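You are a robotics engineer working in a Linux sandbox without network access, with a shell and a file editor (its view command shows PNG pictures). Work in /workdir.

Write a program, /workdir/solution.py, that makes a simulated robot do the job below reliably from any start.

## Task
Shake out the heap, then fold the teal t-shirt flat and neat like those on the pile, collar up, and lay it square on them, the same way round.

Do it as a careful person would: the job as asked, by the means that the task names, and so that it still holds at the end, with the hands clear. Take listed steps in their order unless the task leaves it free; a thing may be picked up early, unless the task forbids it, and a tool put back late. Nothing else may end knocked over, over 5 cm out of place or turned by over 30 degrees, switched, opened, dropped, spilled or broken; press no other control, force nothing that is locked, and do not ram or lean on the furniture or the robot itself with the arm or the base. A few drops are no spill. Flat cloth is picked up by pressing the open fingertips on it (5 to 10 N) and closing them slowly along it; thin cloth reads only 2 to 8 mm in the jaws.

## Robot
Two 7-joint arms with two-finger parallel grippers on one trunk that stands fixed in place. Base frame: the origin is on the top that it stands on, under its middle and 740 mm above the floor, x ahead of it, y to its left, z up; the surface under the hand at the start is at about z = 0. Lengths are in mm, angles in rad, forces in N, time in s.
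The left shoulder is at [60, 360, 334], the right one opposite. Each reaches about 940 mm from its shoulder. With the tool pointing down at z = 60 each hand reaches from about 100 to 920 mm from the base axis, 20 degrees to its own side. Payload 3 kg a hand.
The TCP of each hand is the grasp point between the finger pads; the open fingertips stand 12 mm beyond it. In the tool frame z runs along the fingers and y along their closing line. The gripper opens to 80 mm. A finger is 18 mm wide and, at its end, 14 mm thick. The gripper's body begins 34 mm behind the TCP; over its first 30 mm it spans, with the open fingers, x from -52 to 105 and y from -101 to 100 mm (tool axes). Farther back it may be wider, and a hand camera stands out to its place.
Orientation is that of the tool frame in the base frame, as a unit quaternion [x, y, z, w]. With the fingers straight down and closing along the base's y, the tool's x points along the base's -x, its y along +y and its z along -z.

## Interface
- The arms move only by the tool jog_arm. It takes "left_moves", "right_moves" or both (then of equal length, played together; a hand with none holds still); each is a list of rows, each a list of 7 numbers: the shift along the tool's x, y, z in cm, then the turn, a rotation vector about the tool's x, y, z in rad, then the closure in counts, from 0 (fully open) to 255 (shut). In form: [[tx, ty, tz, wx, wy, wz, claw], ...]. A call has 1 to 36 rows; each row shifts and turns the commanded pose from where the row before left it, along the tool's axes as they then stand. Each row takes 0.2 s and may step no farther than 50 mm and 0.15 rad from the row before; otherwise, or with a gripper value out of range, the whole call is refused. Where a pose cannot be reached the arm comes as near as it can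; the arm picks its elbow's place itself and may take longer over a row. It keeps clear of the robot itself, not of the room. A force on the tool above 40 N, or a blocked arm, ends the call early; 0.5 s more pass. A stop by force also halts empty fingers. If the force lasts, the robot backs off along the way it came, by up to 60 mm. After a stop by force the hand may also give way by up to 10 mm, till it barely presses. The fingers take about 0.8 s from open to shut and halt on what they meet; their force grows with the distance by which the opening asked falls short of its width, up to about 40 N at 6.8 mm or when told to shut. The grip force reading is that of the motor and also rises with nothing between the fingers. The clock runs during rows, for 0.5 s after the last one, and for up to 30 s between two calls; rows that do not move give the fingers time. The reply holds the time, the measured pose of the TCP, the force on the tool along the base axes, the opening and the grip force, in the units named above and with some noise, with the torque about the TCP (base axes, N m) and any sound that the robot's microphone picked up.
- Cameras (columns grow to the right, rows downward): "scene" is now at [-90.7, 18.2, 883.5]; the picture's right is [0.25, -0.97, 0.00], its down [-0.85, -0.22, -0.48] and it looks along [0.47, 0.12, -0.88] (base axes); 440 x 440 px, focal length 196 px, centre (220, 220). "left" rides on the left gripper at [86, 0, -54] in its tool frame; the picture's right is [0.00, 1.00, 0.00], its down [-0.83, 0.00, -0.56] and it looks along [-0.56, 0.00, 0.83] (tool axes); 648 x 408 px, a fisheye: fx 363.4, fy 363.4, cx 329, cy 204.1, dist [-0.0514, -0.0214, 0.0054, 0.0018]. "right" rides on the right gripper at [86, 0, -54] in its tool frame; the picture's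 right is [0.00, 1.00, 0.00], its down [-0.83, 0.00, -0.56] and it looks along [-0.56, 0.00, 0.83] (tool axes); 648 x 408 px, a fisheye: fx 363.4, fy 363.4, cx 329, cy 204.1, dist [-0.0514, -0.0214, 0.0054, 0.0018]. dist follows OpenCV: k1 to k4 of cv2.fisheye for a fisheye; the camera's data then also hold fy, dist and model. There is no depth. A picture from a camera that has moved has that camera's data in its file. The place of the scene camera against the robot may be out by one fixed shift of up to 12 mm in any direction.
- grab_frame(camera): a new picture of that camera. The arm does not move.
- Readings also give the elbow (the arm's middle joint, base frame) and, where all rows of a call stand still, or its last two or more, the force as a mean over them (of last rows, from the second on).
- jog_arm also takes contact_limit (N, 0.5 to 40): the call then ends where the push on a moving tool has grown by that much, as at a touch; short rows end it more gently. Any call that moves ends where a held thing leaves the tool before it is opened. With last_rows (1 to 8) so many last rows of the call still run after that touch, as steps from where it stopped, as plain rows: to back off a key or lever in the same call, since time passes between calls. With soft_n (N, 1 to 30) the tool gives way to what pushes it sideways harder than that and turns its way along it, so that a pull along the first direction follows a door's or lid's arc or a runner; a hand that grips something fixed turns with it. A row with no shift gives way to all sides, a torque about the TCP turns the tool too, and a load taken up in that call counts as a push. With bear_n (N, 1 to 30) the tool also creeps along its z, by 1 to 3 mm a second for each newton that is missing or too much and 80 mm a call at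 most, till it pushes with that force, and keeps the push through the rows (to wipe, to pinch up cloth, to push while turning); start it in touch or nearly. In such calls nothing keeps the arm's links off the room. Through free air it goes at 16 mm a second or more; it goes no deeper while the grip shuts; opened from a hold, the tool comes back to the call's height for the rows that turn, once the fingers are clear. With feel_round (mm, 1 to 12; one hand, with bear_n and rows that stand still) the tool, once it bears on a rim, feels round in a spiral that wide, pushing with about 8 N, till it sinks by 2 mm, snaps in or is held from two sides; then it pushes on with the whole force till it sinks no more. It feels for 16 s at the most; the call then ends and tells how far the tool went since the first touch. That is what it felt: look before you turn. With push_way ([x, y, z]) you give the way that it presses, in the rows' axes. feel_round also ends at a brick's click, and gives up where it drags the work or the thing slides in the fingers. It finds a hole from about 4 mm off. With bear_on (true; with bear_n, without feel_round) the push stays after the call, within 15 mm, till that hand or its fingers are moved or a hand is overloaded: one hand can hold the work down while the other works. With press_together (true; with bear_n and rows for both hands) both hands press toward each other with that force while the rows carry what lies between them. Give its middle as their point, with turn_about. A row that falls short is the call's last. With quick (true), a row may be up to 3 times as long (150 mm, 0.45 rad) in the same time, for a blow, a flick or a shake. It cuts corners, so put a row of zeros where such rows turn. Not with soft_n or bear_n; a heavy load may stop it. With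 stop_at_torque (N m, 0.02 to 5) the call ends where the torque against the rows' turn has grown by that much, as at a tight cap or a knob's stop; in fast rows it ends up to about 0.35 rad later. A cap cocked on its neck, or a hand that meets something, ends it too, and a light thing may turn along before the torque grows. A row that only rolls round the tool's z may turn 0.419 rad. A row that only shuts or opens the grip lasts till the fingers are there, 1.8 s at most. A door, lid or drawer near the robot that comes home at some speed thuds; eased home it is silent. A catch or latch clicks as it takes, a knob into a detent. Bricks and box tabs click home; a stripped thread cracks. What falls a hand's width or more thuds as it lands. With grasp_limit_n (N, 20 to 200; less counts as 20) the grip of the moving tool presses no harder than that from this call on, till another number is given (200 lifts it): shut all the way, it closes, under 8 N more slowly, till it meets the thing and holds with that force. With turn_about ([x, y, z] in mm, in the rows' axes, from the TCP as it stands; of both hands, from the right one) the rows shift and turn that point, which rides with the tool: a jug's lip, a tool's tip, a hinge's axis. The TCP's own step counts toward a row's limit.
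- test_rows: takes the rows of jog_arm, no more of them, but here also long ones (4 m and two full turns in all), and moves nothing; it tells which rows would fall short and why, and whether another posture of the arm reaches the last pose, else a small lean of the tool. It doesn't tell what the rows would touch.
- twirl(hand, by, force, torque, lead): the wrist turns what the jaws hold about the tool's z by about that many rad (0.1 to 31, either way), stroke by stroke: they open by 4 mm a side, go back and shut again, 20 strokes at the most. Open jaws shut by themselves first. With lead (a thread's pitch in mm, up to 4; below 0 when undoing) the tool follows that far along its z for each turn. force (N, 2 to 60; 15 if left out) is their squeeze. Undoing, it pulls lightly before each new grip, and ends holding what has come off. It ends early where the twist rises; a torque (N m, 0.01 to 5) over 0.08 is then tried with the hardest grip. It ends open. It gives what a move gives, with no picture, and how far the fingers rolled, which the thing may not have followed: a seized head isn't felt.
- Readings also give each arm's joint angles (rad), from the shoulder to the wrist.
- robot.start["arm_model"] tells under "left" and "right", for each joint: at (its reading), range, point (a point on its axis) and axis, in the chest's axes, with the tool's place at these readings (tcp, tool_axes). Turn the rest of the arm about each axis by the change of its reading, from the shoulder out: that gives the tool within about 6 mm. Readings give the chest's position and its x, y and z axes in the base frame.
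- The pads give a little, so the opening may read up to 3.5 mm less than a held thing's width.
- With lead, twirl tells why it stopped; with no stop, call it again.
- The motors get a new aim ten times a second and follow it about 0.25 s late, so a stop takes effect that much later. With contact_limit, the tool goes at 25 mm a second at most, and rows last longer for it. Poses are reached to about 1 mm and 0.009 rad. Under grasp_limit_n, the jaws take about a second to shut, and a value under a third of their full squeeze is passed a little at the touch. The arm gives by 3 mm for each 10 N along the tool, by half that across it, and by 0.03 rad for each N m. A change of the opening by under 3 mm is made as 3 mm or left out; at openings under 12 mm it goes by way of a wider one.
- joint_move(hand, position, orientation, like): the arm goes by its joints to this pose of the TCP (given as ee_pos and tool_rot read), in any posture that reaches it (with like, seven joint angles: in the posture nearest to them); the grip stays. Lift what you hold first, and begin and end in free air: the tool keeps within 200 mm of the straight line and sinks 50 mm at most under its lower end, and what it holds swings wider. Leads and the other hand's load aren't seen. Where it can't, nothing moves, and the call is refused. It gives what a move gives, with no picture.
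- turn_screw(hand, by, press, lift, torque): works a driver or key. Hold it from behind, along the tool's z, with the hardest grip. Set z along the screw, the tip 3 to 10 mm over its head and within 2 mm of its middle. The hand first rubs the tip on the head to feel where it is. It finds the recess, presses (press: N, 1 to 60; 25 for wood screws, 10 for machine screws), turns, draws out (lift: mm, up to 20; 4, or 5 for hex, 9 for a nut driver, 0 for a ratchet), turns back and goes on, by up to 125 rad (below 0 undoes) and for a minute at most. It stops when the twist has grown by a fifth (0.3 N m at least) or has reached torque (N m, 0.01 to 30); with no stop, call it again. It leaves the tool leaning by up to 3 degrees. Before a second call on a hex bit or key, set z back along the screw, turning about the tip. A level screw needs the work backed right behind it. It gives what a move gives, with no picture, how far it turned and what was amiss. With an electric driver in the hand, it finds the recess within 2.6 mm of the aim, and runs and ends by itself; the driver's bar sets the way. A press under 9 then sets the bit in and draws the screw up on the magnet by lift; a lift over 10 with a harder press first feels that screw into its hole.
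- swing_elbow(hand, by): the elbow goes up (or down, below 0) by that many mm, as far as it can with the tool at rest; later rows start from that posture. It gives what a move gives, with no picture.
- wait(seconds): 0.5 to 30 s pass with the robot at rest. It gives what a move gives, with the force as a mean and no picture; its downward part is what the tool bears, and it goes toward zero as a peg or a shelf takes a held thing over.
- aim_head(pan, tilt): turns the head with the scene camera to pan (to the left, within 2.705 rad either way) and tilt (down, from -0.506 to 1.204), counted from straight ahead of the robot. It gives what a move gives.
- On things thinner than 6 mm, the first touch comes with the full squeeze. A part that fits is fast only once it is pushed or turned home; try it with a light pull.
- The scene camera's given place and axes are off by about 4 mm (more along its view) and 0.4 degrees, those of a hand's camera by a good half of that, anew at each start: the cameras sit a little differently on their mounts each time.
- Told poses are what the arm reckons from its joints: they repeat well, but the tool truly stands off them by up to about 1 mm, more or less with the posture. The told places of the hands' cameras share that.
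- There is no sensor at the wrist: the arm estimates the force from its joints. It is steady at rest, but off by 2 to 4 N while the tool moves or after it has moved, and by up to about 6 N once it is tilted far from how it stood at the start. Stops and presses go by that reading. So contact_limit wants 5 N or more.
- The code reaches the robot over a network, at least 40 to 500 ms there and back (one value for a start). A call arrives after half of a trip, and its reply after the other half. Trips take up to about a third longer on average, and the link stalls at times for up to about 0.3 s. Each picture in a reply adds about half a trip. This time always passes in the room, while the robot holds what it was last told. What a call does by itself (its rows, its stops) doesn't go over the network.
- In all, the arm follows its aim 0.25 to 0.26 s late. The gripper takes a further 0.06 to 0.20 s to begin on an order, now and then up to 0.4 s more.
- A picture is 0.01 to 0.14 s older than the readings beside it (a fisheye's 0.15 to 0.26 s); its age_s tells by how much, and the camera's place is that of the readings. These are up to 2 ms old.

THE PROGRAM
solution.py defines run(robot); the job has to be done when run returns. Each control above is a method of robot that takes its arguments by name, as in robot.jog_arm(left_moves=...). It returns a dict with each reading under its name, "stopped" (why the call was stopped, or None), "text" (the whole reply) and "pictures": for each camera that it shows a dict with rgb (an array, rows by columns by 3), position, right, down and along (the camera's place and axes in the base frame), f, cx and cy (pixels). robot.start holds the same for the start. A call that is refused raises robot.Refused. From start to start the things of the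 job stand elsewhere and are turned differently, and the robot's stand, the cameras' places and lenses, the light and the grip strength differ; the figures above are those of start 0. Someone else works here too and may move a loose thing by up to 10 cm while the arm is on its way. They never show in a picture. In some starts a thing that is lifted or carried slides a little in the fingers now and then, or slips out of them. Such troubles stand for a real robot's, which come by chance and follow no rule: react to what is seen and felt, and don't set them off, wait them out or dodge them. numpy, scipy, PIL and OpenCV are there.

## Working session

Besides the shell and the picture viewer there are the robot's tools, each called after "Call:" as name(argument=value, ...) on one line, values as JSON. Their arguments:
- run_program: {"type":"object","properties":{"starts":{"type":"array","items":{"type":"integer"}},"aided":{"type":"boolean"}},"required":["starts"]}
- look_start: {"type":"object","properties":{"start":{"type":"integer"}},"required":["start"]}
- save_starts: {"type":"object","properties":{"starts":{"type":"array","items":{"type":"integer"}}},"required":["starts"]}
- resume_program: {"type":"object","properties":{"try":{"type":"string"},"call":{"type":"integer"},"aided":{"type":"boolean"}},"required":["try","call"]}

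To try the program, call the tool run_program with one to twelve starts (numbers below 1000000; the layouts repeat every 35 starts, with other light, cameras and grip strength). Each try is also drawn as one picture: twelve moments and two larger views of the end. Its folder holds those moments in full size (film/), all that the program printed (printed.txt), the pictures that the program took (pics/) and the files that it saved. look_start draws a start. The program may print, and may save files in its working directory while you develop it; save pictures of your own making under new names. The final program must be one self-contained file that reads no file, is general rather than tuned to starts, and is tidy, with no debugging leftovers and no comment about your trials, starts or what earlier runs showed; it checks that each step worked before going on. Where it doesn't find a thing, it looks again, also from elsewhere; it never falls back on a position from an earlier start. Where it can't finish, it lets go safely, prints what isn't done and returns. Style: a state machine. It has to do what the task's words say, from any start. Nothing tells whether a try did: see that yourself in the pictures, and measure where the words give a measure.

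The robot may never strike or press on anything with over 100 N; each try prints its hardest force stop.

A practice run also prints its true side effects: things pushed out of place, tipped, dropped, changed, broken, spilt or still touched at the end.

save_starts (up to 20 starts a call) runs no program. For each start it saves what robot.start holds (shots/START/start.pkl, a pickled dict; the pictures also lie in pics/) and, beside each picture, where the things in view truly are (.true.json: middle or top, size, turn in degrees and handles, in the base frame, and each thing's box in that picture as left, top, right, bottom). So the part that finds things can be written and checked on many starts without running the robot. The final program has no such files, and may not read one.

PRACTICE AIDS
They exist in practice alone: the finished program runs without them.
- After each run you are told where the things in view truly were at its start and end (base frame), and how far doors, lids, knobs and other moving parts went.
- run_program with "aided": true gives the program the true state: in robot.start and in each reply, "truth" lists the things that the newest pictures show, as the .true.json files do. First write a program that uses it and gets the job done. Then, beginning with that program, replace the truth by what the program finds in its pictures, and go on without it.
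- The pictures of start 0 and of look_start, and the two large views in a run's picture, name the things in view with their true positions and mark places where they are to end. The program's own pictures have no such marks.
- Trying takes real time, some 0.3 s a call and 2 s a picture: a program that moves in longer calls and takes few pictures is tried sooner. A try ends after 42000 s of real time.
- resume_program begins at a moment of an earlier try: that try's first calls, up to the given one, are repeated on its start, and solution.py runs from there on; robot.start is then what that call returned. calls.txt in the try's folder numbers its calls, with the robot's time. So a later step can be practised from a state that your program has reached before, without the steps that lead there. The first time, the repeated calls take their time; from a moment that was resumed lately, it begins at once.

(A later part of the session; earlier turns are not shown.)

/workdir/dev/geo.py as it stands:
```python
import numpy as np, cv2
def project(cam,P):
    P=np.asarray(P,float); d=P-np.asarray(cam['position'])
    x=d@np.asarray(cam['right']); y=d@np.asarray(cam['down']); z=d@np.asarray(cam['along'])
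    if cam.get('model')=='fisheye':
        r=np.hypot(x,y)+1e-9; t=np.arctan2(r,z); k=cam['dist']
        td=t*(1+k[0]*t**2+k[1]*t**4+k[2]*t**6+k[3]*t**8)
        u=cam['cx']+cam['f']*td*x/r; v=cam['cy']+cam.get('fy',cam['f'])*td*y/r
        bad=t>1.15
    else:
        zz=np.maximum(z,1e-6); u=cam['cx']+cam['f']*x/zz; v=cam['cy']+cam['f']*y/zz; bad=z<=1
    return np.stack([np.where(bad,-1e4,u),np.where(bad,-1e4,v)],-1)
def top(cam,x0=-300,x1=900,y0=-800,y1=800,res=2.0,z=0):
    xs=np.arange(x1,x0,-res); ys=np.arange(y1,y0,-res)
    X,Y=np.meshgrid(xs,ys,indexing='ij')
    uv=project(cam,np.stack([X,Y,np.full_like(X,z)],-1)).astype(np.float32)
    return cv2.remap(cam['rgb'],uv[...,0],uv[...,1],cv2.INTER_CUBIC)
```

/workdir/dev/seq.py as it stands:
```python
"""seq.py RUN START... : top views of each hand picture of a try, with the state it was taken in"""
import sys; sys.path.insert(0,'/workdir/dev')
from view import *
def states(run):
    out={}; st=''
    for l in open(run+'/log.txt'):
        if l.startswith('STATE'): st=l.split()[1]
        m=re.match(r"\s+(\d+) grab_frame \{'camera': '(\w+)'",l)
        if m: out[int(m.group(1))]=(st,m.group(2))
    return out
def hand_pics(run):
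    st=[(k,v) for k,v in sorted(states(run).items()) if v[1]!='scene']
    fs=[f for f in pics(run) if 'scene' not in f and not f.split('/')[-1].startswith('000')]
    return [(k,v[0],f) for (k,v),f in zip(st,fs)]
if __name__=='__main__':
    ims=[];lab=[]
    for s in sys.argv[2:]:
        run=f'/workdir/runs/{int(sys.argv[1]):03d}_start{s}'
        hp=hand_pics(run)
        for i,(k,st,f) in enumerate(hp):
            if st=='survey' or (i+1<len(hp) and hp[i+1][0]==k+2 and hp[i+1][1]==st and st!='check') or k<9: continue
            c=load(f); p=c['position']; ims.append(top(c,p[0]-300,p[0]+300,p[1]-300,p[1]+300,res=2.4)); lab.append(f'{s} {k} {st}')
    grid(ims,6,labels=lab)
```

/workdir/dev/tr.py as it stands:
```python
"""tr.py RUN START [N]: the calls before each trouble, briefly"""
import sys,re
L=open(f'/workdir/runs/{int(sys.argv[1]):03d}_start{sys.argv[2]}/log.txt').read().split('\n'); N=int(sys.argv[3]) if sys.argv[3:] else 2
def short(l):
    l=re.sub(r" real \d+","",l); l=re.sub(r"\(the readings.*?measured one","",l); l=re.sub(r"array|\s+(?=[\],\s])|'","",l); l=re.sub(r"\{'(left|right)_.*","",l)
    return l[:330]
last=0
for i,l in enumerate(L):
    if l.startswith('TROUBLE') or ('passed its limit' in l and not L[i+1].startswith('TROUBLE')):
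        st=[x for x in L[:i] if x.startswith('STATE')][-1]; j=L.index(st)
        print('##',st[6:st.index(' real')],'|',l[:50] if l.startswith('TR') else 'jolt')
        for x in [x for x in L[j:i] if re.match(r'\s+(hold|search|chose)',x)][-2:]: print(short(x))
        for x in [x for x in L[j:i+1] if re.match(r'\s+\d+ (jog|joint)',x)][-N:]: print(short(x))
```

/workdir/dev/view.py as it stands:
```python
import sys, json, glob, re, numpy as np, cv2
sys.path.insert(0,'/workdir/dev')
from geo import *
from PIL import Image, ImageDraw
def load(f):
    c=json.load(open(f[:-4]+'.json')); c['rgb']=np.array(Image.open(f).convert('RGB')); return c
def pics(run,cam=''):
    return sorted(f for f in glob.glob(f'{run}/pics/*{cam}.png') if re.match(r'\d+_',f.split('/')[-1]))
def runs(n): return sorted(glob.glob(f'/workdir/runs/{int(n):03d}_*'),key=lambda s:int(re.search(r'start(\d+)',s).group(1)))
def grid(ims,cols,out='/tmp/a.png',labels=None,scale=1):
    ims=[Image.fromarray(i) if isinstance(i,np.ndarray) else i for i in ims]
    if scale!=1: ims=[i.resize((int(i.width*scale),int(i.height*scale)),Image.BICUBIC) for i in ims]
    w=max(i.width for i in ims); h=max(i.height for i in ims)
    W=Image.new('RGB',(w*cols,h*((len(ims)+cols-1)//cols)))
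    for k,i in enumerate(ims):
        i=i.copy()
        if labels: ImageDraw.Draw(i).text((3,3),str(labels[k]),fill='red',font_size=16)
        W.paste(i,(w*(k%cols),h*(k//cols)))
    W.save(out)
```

```bash
cd /workdir && python3 dev/tr.py 19 27 2 | cut -c1-300; grep -h "^STATE\|^TROUBLE" runs/019_start27/log.txt | cut -c1-60 | head -60; python3 dev/seq.py 19 27
```

```text
## spread call 29 t 109.3 | TROUBLE the arms cannot reach
 search [506.68 -72.65 2.6] -29.4 cpu 0.8
 hold [-16.] {left: ([485.19, 89.9, 323., -0.13, 0., 0.]), right: ([ 411.58, -281.52, 323., -0.28, 0.2, 0.])}
## spread call 61 t 184.9 | TROUBLE a hand fell short of its way
 search [462.62 -76.58 2.44] -18.4 cpu 0.8
 hold [-9.7] {left: ([566.54, 32.59, 323., -0.49, 0., 0.]), right: ([ 362.81, -282.72, 323., 2.82, 0., 0.])}
 66 jog 4 t 194.3 (l, [619, 67, 380], 4.3, [-4, -5, -1], q, [0.0, 0.3, 0.5, 1.6, -0.1, 1.3, -0.1]) (r, [347, -254, 380], 4.3, [4, 5, 0], q, [0.8, -0.9, -0.3, 2.7, -0.3, 1.3, -2.1]) 
 67 jog 11 t 198.2 (l, [386, 260, 63], 4.3, [-1, -5, 0], q, [-0.1, 0.1, 0.4, 2.9, -0.3, 0.2, -0.1]) (r, [138, -70, 84], 4.2, [2, 5, 3], q, [0.0, -0.8, 1.7, 2.9, 1.4, 0.8, -2.3]) {right hand out of reach, approached as far as the arm can: "row 10 (row 10: the arm would meet the robots body; short by 
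## spread call 93 t 265.3 | TROUBLE a hand fell short of its way
 search [467.13 -67.17 2.48] -20.7 cpu 0.7
 hold [-12.6] {left: ([487.58, 88.2, 323., -3.43, 0., 0.]), right: ([ 387.17, -277.03, 323., 2.84, 0., 0.])}
 100 jog 4 t 277.1 (l, [618, 83, 380], 4.3, [1, -2, -2], q, [1.2, 0.3, -0.9, 1.7, 0.2, 1.3, -3.5]) (r, [360, -250, 380], 3.7, [2, 1, 0], q, [-0.1, -0.8, 0.3, 2.6, 0.2, 1.3, -2.3]) 
 101 jog 11 t 280.4 (l, [375, 264, 65], 4.3, [0, -2, -1], q, [0.7, 0.1, -0.4, 2.9, 0.2, 0.1, -3.7]) (r, [136, -72, 77], 3.7, [0, 1, 1], q, [-0.0, -0.6, 1.7, 2.9, 1.3, 0.6, -2.0]) {right hand out of reach, approached as far as the arm can: "row 10 (row 10: the arm would meet the robots body; short by
## spread call 122 t 344.2 | TROUBLE the arms cannot reach
 search [493.11 -67.98 2.6] -29.2 cpu 0.8
 hold [-21.58] {left: ([480.23, 110.33, 323., -0.29, 0., 0.]), right: ([ 402.77, -280.44, 323., -0.28, 0.2, 0.])}
## turn_over call 171 t 446.6 | TROUBLE stopped in row 1 (left hand): the force on
 chose [217.9 93.69 -0.7] -21.8 {left: ([335.8, 278.09, 16., -1.27, 0.2, 0.]), right: ([405.41, 32.8, 16., 1.87, 0., 0.])}
 188 jog 1 t 471.4 (l, [335, 277, 16], 30.0, [0, -1, 0], q, [0.2, 0.3, -0.0, 2.9, -1.0, 0.2, -0.1]) (r, [406, 34, 16], 30.4, [1, 0, 4], q, [0.4, 0.6, 0.3, 2.2, -0.5, 0.4, -0.6]) 
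 189 jog 1 t 472.2 stopped in row 1 (left hand): the force on the tool passed its limit at 48 N (l, [335, 277, 17], 30.0, [0, -2, 1], q, [0.2, 0.3, -0.0, 2.9, -0.9, 0.2, -0.1]) (r, [406, 34, 16], 30.4, [1, 0, 3], q, [0.4, 0.6, 0.3, 2.2, -0.5, 0.4, -0.6]) 
## spread call 219 t 542.9 | TROUBLE a hand fell short of its way
 search [459.22 -72.49 2.46] -20.6 cpu 0.8
 hold [-14.9] {left: ([460.71, 118.93, 323., -3.4, 0., 0.]), right: ([ 382.03, -276.42, 323., 2.81, 0., 0.])}
 228 jog 4 t 557.6 (l, [613, 74, 380], 4.4, [-1, -1, -1], q, [2.5, -1.0, -1.5, 1.6, -1.0, 1.6, -2.8]) (r, [348, -253, 380], 4.1, [1, 1, 3], q, [0.2, -0.8, 0.1, 2.7, 0.1, 1.3, -2.0]) 
 229 jog 11 t 561.8 (l, [377, 261, 64], 4.4, [0, -2, -1], q, [1.8, -0.8, -1.8, 2.8, -1.5, 0.8, -2.6]) (r, [135, -74, 86], 4.1, [0, 0, 2], q, [0.1, -0.8, 1.7, 2.9, 1.4, 0.8, -1.9]) {right hand out of reach, approached as far as the arm can: "row 10 (row 10: the arm would meet the robots body; short b
STATE survey call 0 t 0.0 real 0
STATE pick_up call 5 t 8.3 real 81
STATE make_room call 11 t 47.2 real 284
STATE shake call 19 t 66.0 real 457
STATE take_far_tip call 23 t 91.4 real 659
STATE spread call 29 t 109.3 real 936
TROUBLE the arms cannot reach
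STATE recover call 29 t 109.3 real 937
STATE assess call 33 t 120.8 real 1002
STATE pick_up call 36 t 126.8 real 1007
STATE shake call 51 t 155.7 real 1220
STATE take_far_tip call 55 t 171.2 real 1548
STATE spread call 61 t 184.9 real 1761
TROUBLE a hand fell short of its way
STATE recover call 67 t 198.2 real 1980
STATE assess call 71 t 207.0 real 2024
STATE pick_up call 77 t 218.1 real 2034
STATE shake call 83 t 237.3 real 2164
STATE take_far_tip call 87 t 249.3 real 2288
STATE spread call 93 t 265.3 real 2438
TROUBLE a hand fell short of its way
STATE recover call 101 t 280.4 real 2611
STATE pick_up call 105 t 291.3 real 2632
STATE shake call 112 t 314.8 real 2753
STATE take_far_tip call 116 t 326.8 real 2860
STATE spread call 122 t 344.2 real 3022
TROUBLE the arms cannot reach
STATE recover call 122 t 344.2 real 3023
STATE assess call 126 t 352.9 real 3055
STATE pick_up call 129 t 358.2 real 3059
STATE shake call 146 t 389.4 real 3204
STATE take_far_tip call 150 t 403.6 real 3294
STATE spread call 156 t 416.3 real 3380
STATE assess call 166 t 434.6 real 3497
STATE regrip call 171 t 446.6 real 3506
STATE turn_over call 171 t 446.6 real 3506
TROUBLE stopped in row 1 (left hand): the force on the tool 
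STATE recover call 189 t 472.2 real 3604
STATE assess call 193 t 481.6 real 3623
STATE pick_up call 196 t 489.0 real 3629
STATE shake call 209 t 506.8 real 3694
STATE take_far_tip call 213 t 522.2 real 3800
STATE spread call 219 t 542.9 real 3932
TROUBLE a hand fell short of its way
STATE recover call 229 t 561.8 real 4048
```

View /tmp/a.png

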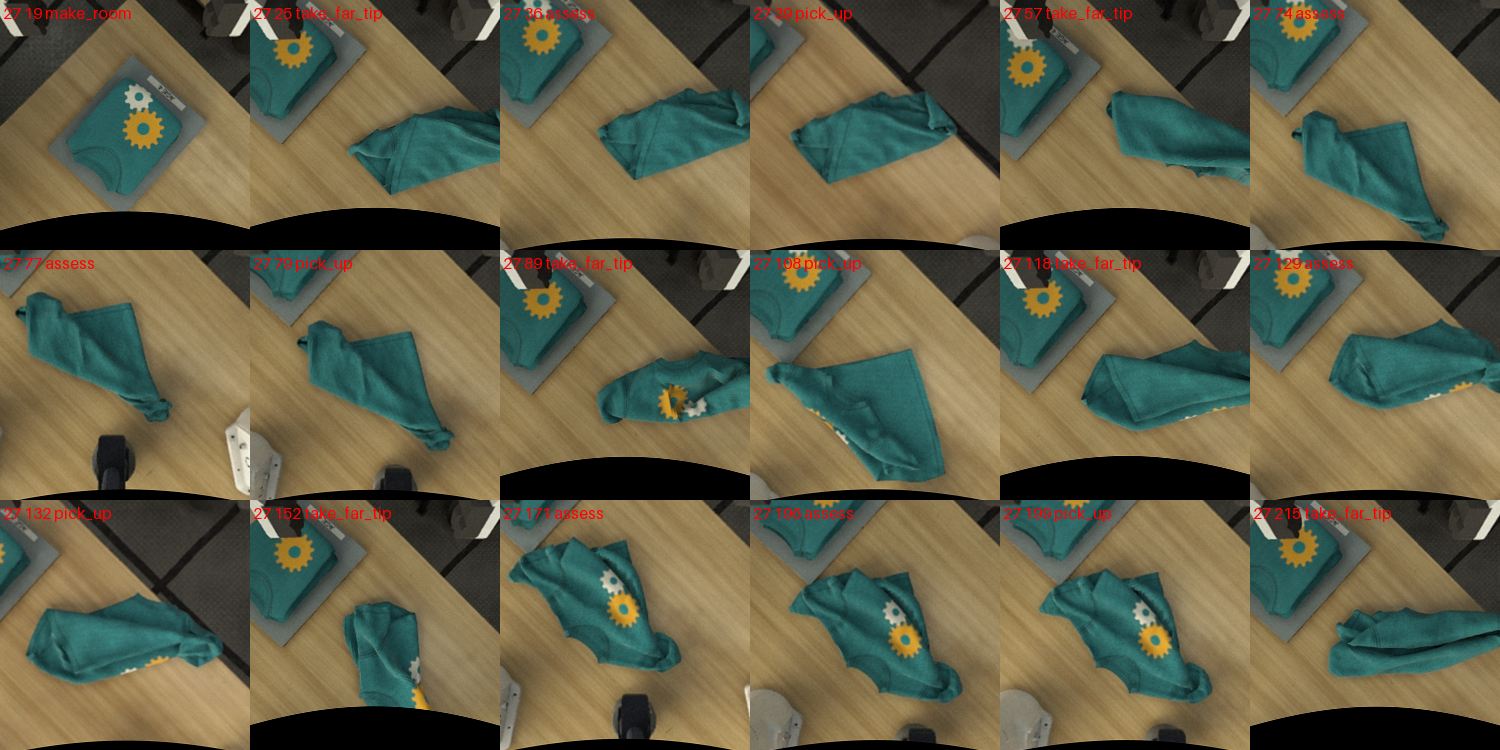

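```bash
cd /workdir && cat dev/places.py dev/mock.py dev/view.py; python3 dev/tr.py 19 11 2 | cut -c1-300; grep -h "^STATE\|^TROUBLE" runs/019_start11/log.txt | cut -c1-40 | tr '\n' ';'; python3 dev/seq.py 19 11
```

```text
import sys,os; sys.path.insert(0,'/workdir/dev')
from mock import Mock,W,sym,HALF
from view import grid,cv2
from armdata import *
import geo
np.set_printoptions(precision=2,suppress=True)
out=sys.argv[1]; ims=[];lab=[]
for i in map(int,sys.argv[2:]):
    m=Mock(i); job=Job(m)
    try: job.survey()
    except Exception as e: print(i,repr(e)); continue
    F,S=job.places; f=F[:1]
    print(i,'pile',job.pile.round(2),'shift',job.shift_needed(),'place',f[0].round(2),'score %.0f fit %.0f hem %.0f fold %.0f'%(S[0],job.fit(f,FLAT_OUTLINE)[0],job.hem_slack(f)[0],job.folding_slack(f)[0]),flush=True)
    im=geo.top(m.start['pictures']['scene'],-200,900,-700,800,res=5).copy()
    px=lambda p:np.stack([(800-p[...,1])/5,(900-p[...,0])/5],-1).round().astype(np.int32)
    cv2.polylines(im,[px(W(f[0],sym(HALF)))],True,(255,0,0),1)
    cv2.polylines(im,[px(job.table.outline(job.room>0))],True,(0,0,255),1)
    ims.append(im); lab.append(f'{i} {S[0]:.0f}')
grid(ims,5,out=out,labels=lab)
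"""Kinematic stand-in with synthetic pictures, to catch program errors before a real try."""
import sys, os, pickle, json, runpy, inspect, numpy as np, cv2
sys.path.insert(0,'/workdir/dev')
from kin import *
import geo
SG={'left':1,'right':1}
class Refused(Exception): pass
def W(F,pts):
    pts=np.array(pts,float); c,s=np.cos(F[2]),np.sin(F[2]); return F[:2]+pts@np.array([[c,s],[-s,c]])
def sym(h): return list(h)+[(a,-b) for a,b in h[::-1]]
HALF=[(0,156),(250,156),(250,195),(325,225),(385,150),(412,70),(432,50),(418,0)]
FOLDED=[(0,84),(405,96),(412,70),(432,50),(418,0)]
class Mock:
    Refused=Refused
    def __init__(s,i):
        s.start=pickle.load(open(f'/workdir/shots/{i}/start.pkl','rb'))
        T=json.load(open(f'/workdir/shots/{i}/pics/000_scene.true.json'))['things']
        P=[t for t in T if t['name'].startswith('folded')]
        s.pile=np.array([*P[0]['centre'][:2],np.radians(P[0]['yaw']-90)]) if P else np.array([312,175,0.0])
        import glob,view
        ov=[f for r in sorted(glob.glob(f'/workdir/runs/*_start{i}'))[::-1] for f in view.pics(r,'scene')[1:2] if abs(view.load(f)['right'][0])<0.02]
        if ov: s.start['pictures']['scene']=view.load(ov[0])
        s.bg=geo.top(s.start['pictures']['scene'],-300,1100,-900,900,res=2)
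        f=s.bg.astype(float); m=cv2.dilate(((f[...,1]-f[...,0])>0.12*(f[...,1]+f[...,0])).astype(np.uint8),np.ones((15,15),np.uint8))
        c=T[0]['centre']; q=s.px(np.array(c[:2])); wood=np.median(s.bg[q[1]+70:q[1]+90,q[0]-20:q[0]+20].reshape(-1,3),0)
        k=np.zeros_like(m); cv2.circle(k,tuple(map(int,q)),95,1,-1); s.bg[(m>0)&(k>0)]=wood
        cv2.fillPoly(s.bg,[s.px(W(s.pile,sym([(-160,150),(165,150)])))],tuple(map(int,wood)))
        tip=np.array(T[0]['own_corners'][2][:2]); F=np.r_[c[:2],np.arctan2(*(tip-c[:2])[::-1])]
        s.shirt=W(F,[(130,0),(70,70),(0,85),(-100,40),(-90,-50),(0,-85),(70,-60)])
        s.p={h:np.array(s.start[h+'_ee_pos']) for h in ('left','right')}
        s.r={h:Rot.from_quat(s.start[h+'_tool_rot']) for h in s.p}
        s.q={h:np.array(s.start[h+'_joint angles']) for h in s.p}
        s.w={h:80. for h in s.p}; s.t=0; s.sides=[]; s.onpile=False
    def px(s,p): return np.stack([(900-p[...,1])/2,(1100-p[...,0])/2],-1).round().astype(np.int32)
    def reply(s):
        d=dict(s.start); d['time']=round(s.t,1); d['pictures']={}
        for h in s.p:
            d[h+'_ee_pos']=s.p[h].round(1).tolist(); d[h+'_tool_rot']=s.r[h].as_quat().tolist(); d[h+'_width']=round(s.w[h]); d[h+'_joint angles']=s.q[h].tolist(); d[h+'_force']=[0,0,7]
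        return d
    def jog_arm(s,left_moves=None,right_moves=None,quick=False,**kw):
        if left_moves and right_moves: assert len(left_moves)==len(right_moves)
        for h,m in (('left',left_moves),('right',right_moves)):
            if not m: continue
            assert 1<=len(m)<=36; n=len(m); json.dumps(m); bad=0
            for row in m:
                k=3 if quick else 1
                assert np.linalg.norm(row[:3])<=5*k+1e-6 and np.linalg.norm(row[3:6])<=0.15*k+1e-6 and 0<=row[6]<=255,row
                s.p[h]=s.p[h]+s.r[h].apply(np.array(row[:3])*10); s.r[h]=s.r[h]*Rot.from_rotvec(row[3:6]); s.w[h]=max(3.,80*(1-row[6]/255))
                s.q[h],e,a=ik(h,s.p[h],s.r[h],s.q[h],it=12)
                if e>8 or a>0.05: bad=(s.p[h].round(),round(e),round(a,2),s.q[h].round(2))
            if bad: print('!!! SHORT',h,bad)
        pinching=any(m and m[-1][6]==255 and m[0][6]<255 for m in (left_moves,right_moves))
        for fr in inspect.stack():
            L=fr.frame.f_locals; fn=fr.function
            if fn=='shake' and 'frames' in L: s.shirt=W(L['frames'][0],[(55,0),(110,60),(300,70),(400,10),(300,-60),(110,-70)])
            if fn=='spread' and 'frames' in L: s.shirt=W(L['frames'][0],sym([(0,156),(250,156),(260,215),(330,230),(345,50)]))
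            if fn=='turn_over' and 'best' in L: s.F=L['frames'][L['best']]; s.shirt=W(s.F,sym(HALF)); s.sides=[]
            if fn=='fold_side' and 'sign' in L and pinching and L['sign'] not in s.sides:
                s.sides.append(L['sign']); a,b=(FOLDED if k in s.sides else HALF for k in (1,-1)); s.shirt=W(s.F,list(a)+[(x,-y) for x,y in b[::-1]])
            if fn=='fold_half' and pinching: s.shirt=W(s.F,sym([(206,90)]+FOLDED[1:]))
            if fn=='slide_board' and 'poses' in L and np.linalg.norm(s.p[L['hand']]-L['poses'][3][:3])<3: s.pile[:2]=W(s.pile,[(0,L['distance'])])[0]
            if fn=='carry' and pinching: s.shirt=None
        s.t+=0.2*n+0.8
        return s.reply()
    def grab_frame(s,camera):
        s.t+=0.3
        c=dict(s.start['pictures'][camera])
        if camera!='scene':
            R=s.r[camera]; c.update(position=s.p[camera]+R.apply([86,0,-54]),right=R.apply([0,1,0]),down=R.apply([-.83,0,-.558]),along=R.apply([-.558,0,.83]))
        im=s.bg.copy(); eye=np.array(c['position']); up=lambda p,z: eye[:2]+(p-eye[:2])*eye[2]/(eye[2]-z)
        if s.shirt is not None: cv2.fillPoly(im,[s.px(up(s.shirt,5))],(45,115,120))
        z=40 if s.shirt is not None else 62
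        cv2.fillPoly(im,[s.px(up(W(s.pile,sym([(-111,45),(-92,91),(108,91)])),z))],(45,115,120))
        cv2.circle(im,tuple(map(int,s.px(up(W(s.pile,[(50,-12)])[0],z+11)))),20,(220,160,50),-1)
        H,Wd=c['rgb'].shape[:2]; u,v=np.meshgrid((np.arange(Wd)-c['cx'])/c['f'],(np.arange(H)-c['cy'])/c.get('fy',c['f']))
        if camera!='scene':
            td=np.hypot(u,v)+1e-9; t=td.copy(); k=c['dist']
            for _ in range(8): t=td/(1+k[0]*t**2+k[1]*t**4+k[2]*t**6+k[3]*t**8)
            u,v=u/td*np.tan(t),v/td*np.tan(t)
        d=u[...,None]*np.array(c['right'])+v[...,None]*np.array(c['down'])+np.array(c['along'])
        P=eye+d*(eye[2]/np.maximum(-d[...,2:],1e-3))
        c['rgb']=cv2.remap(im,((900-P[...,1])/2).astype(np.float32),((1100-P[...,0])/2).astype(np.float32),cv2.INTER_LINEAR)
        return dict(stopped=None,pictures={camera:c})
    def aim_head(s,pan,tilt): s.t+=1; return s.reply()
    def joint_move(s,hand,position,orientation,like):
        s.p[hand]=np.array(position); s.r[hand]=Rot.from_quat(orientation); s.q[hand]=ik(hand,s.p[hand],s.r[hand],np.array(like)*SG[hand])[0]; s.t+=3; return s.reply()
    def swing_elbow(s,hand,by): return s.reply()
    def wait(s,seconds): s.t+=seconds; return s.reply()
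if __name__=='__main__':
    for i in sys.argv[1:]:
        os.makedirs(f'/tmp/mock{i}',exist_ok=True); os.chdir(f'/tmp/mock{i}'); os.environ['START']=i; print(i,end=': ')
        runpy.run_path('/workdir/solution.py')['run'](Mock(int(i)%35))
import sys, json, glob, re, numpy as np, cv2
sys.path.insert(0,'/workdir/dev')
from geo import *
from PIL import Image, ImageDraw
def load(f):
    c=json.load(open(f[:-4]+'.json')); c['rgb']=np.array(Image.open(f).convert('RGB')); return c
def pics(run,cam=''):
    return sorted(f for f in glob.glob(f'{run}/pics/*{cam}.png') if re.match(r'\d+_',f.split('/')[-1]))
def runs(n): return sorted(glob.glob(f'/workdir/runs/{int(n):03d}_*'),key=lambda s:int(re.search(r'start(\d+)',s).group(1)))
def grid(ims,cols,out='/tmp/a.png',labels=None,scale=1):
    ims=[Image.fromarray(i) if isinstance(i,np.ndarray) else i for i in ims]
    if scale!=1: ims=[i.resize((int(i.width*scale),int(i.height*scale)),Image.BICUBIC) for i in ims]
    w=max(i.width for i in ims); h=max(i.height for i in ims)
    W=Image.new('RGB',(w*cols,h*((len(ims)+cols-1)//cols)))
    for k,i in enumerate(ims):
        i=i.copy()
        if labels: ImageDraw.Draw(i).text((3,3),str(labels[k]),fill='red',font_size=16)
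        W.paste(i,(w*(k%cols),h*(k//cols)))
    W.save(out)
## spread call 31 t 74.7 | TROUBLE the arms cannot reach
 search [ 24.87 -239.77 1.65] -103.9 cpu 0.8
 hold [-28.67] {left: ([322.89, -75.86, 323., -3.6, 0., 0.]), right: ([ 125.43, -397.69, 323., 2.59, 0., 0.])}
## spread call 60 t 145.0 | TROUBLE the arms cannot reach
 search [ 59.86 -184.55 1.96] -108.2 cpu 0.8
 hold [-56.89] {left: ([ 338.91, -175.62, 323., -0.84, 0.4, 0.]), right: ([ 121.35, -433.65, 323., 2.53, 0., 0.])}
## spread call 96 t 223.9 | TROUBLE stopped in row 11 (left hand): the force o
 search [ 13.12 -217.36 1.76] -94.4 cpu 0.8
 hold [-10.24] {left: ([ 244.63, -107.2, 323., -1.23, 0.4, 0.]), right: ([-114.18, -221.94, 323., 1.86, 0.4, 0.])}
 102 jog 4 t 233.5 (l, [225, -203, 380], 2.8, [-4, -1, -1], q, [0.6, 0.5, 0.9, 1.4, -0.4, 1.8, 0.2]) (r, [-189, -284, 380], 4.4, [4, 4, 0], q, [1.5, -1.2, 0.7, 2.6, 0.7, 2.0, 0.2]) 
 103 jog 11 t 236.7 stopped in row 11 (left hand): the force on the tool passed its limit at 40 N (l, [150, 111, 41], 3.6, [-14, -15, 10], q, [0.2, 0.2, 0.9, 2.8, -0.5, 0.6, 0.2]) (r, [-232, 45, 36], 4.8, [17, -4, 7], q, [-0.0, -1.0, 2.1, 2.0, 1.0, 1.3, -0.2]) 
## pick_up call 107 t 249.8 | TROUBLE a hand fell short of its way
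 hold [-47.69] {left: ([ 57.06, -191.1, 16., -1.32, 0.4, 0.])}
 hold [39.03] {right: ([-248.2, 44.65, 16., 3.69, 0., 0.])}
 111 jog 6 t 259.2 (l, [340, 540, 380], 80.0, [2, -1, 0], q, [-0.6, -0.7, -0.0, 2.6, 0.0, 1.3, -0.3]) (r, [-64, -63, 574], 79.6, [0, -1, 2], q, [1.8, -0.7, -0.1, 2.1, 0.4, 1.7, 1.5]) {right hand out of reach, approached as far as the arm can: "row 4 (row 4: the arm would meet the robots body; short 
 113 jog 28 t 260.4 (l, [340, 540, 380], 80.0, [2, -1, 0], q, [-0.6, -0.7, -0.0, 2.6, 0.0, 1.3, -0.3]) (r, [-63, -63, 574], 79.6, [0, -1, 2], q, [1.8, -0.7, -0.1, 2.1, 0.4, 1.7, 1.5]) {right hand out of reach, approached as far as the arm can: "row 1 (row 1: the arm would meet the robots body; short
## pick_up call 117 t 268.1 | TROUBLE a hand fell short of its way
 hold [-48.2] {left: ([ 56.09, -190.98, 16., -1.33, 0.4, 0.])}
 hold [37.81] {right: ([-247.6, 46.42, 16., 0.53, 0., 0.])}
 118 jog 17 t 272.3 (l, [340, 540, 380], 80.0, [3, 0, -1], q, [-0.6, -0.7, 0.0, 2.6, -0.0, 1.3, -0.3]) (r, [-24, -102, 511], 79.6, [-1, 1, 0], q, [0.2, -1.3, 0.5, 2.3, 0.9, 2.4, 0.8]) 
 120 jog 14 t 273.9 (l, [340, 540, 380], 80.0, [2, -1, -1], q, [-0.6, -0.7, 0.0, 2.6, -0.0, 1.3, -0.3]) (r, [-68, -56, 585], 79.6, [-2, 1, -2], q, [0.2, -1.1, 0.6, 2.0, 0.9, 2.4, 0.9]) {right hand out of reach, approached as far as the arm can: "row 3 (row 3: the arm would meet the robots body; shor
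## pick_up call 124 t 279.6 | TROUBLE a hand fell short of its way
 hold [-47.74] {left: ([ 57.09, -191., 16., -1.33, 0.4, 0.])}
 hold [36.93] {right: ([-247.11, 45.36, 16., 3.75, -0.17, 0.])}
 125 jog 17 t 283.9 (l, [340, 540, 380], 80.0, [1, 0, -1], q, [-0.6, -0.7, -0.0, 2.6, 0.0, 1.3, -0.3]) (r, [-24, -99, 510], 79.6, [1, -1, -1], q, [0.2, -1.3, 0.5, 2.3, 0.9, 2.4, 0.8]) 
 127 jog 32 t 285.8 (l, [340, 540, 380], 80.0, [1, -1, 0], q, [-0.6, -0.7, -0.0, 2.6, 0.0, 1.3, -0.3]) (r, [-48, -74, 567], 79.6, [1, 0, 0], q, [0.3, -1.0, 0.6, 2.0, 0.8, 2.4, 0.5]) {right hand out of reach, approached as far as the arm can: "row 5 (row 5: the arm would meet the robots body; short b
STATE survey call 0 t 0.0 real 0;STATE pick_up call 5 t 9.1 real 54;STATE shake call 20 t 38.5 real 257;STATE take_far_tip call 24 t 52.9 real 4;STATE spread call 31 t 74.7 real 744;TROUBLE the arms cannot reach;STATE recover call 31 t 74.7 real 745;STATE assess call 35 t 87.2 real 802;STATE pick_up call 39 t 94.5 real 808;STATE shake call 50 t 113.6 real 1001;STATE take_far_tip call 54 t 127.6 real ;STATE spread call 60 t 145.0 real 1419;TROUBLE the arms cannot reach;STATE recover call 60 t 145.0 real 1419;STATE assess call 64 t 157.6 real 1475;STATE pick_up call 73 t 175.9 real 1489;STATE shake call 86 t 191.8 real 1620;STATE take_far_tip call 90 t 205.3 real ;STATE spread call 96 t 223.9 real 2030;TROUBLE stopped in row 11 (left hand): t;STATE recover call 103 t 236.7 real 2193;STATE pick_up call 107 t 249.8 real 2247;TROUBLE a hand fell short of its way;STATE recover call 113 t 260.4 real 2256;STATE pick_up call 117 t 268.1 real 2261;TROUBLE a hand fell short of its way;STATE recover call 120 t 273.9 real 2266;STATE pick_up call 124 t 279.6 real 2269;TROUBLE a hand fell short of its way;STATE recover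 call 127 t 285.8 real 2274;
```

View /tmp/a.png

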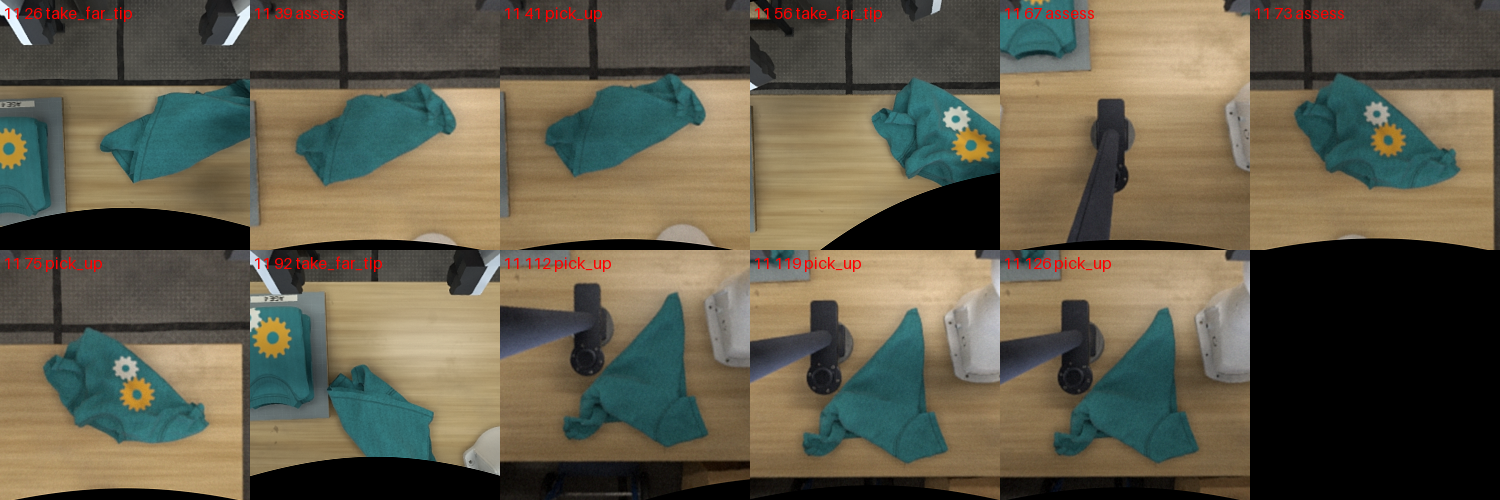

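```bash
cd /workdir && cat dev/armdata.py | head -12; time python3 dev/places.py /tmp/a.png 0 1 2 11 21 26 27 30 28 20
```

```text
import sys,re,ast,glob,runpy; sys.path.insert(0,'/workdir/dev')
from kin import *
src=''.join(open(f'/workdir/src/{n}.py').read() for n in ('a_head','b_vision','c_model','d_arms','e_strokes','f_job'))
exec(src)
def data():
    D=[]
    for f in glob.glob('/workdir/runs/01[1-9]_*/log.txt'):
        st=''
        for l in open(f):
            if l.startswith('STATE'): st=l.split()[1]
            for m in re.finditer(r"\('(.)', (\[[^]]*\]), [\d.]+, \[[^]]*\], 'q', (\[[^]]*\])\)",l):
                h='left' if m.group(1)=='l' else 'right'; p=np.array(ast.literal_eval(m.group(2)),float); q=np.array(ast.literal_eval(m.group(3)))
0 pile [518.81 488.46   0.17] shift 280 place [ 322.67 -150.22    0.31] score 29 fit -5 hem 39 fold 34
1 pile [558.62  90.87  -0.8 ] shift 0 place [205.05  39.76  -0.96] score -38 fit -11 hem -19 fold -26
2 pile [541.09 146.86  -0.99] shift 0 place [185.47  66.09  -0.93] score -53 fit -23 hem -29 fold -30
11 pile [310.92 174.93  -0.  ] shift 160 place [118.08 -88.39  -0.52] score -80 fit -15 hem -59 fold -61
21 pile [554.   193.45  -0.64] shift 0 place [204.38  70.5   -0.77] score -28 fit -17 hem -10 fold -11
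26 pile [602.   148.35  -0.76] shift 0 place [225.43  54.27  -0.83] score -10 fit -9 hem 3 fold -0
27 pile [537.86 212.85  -0.73] shift 0 place [201.44  73.82  -0.75] score -30 fit -16 hem -12 fold -14
30 pile [393.76 525.58  -0.33] shift 60 place [217.66  54.92  -0.33] score -26 fit -1 hem 24 fold -25
28 pile [500.51 411.43   0.23] shift 200 place [ 313.57 -140.2     0.31] score 29 fit -4 hem 39 fold 34
20 pile [543.68 164.61   0.07] shift 0 place [ 333.95 -215.75    0.1 ] score 2 fit -10 hem 37 fold 12
real	2m30.184s
user	2m25.489s
sys	0m3.440s
```

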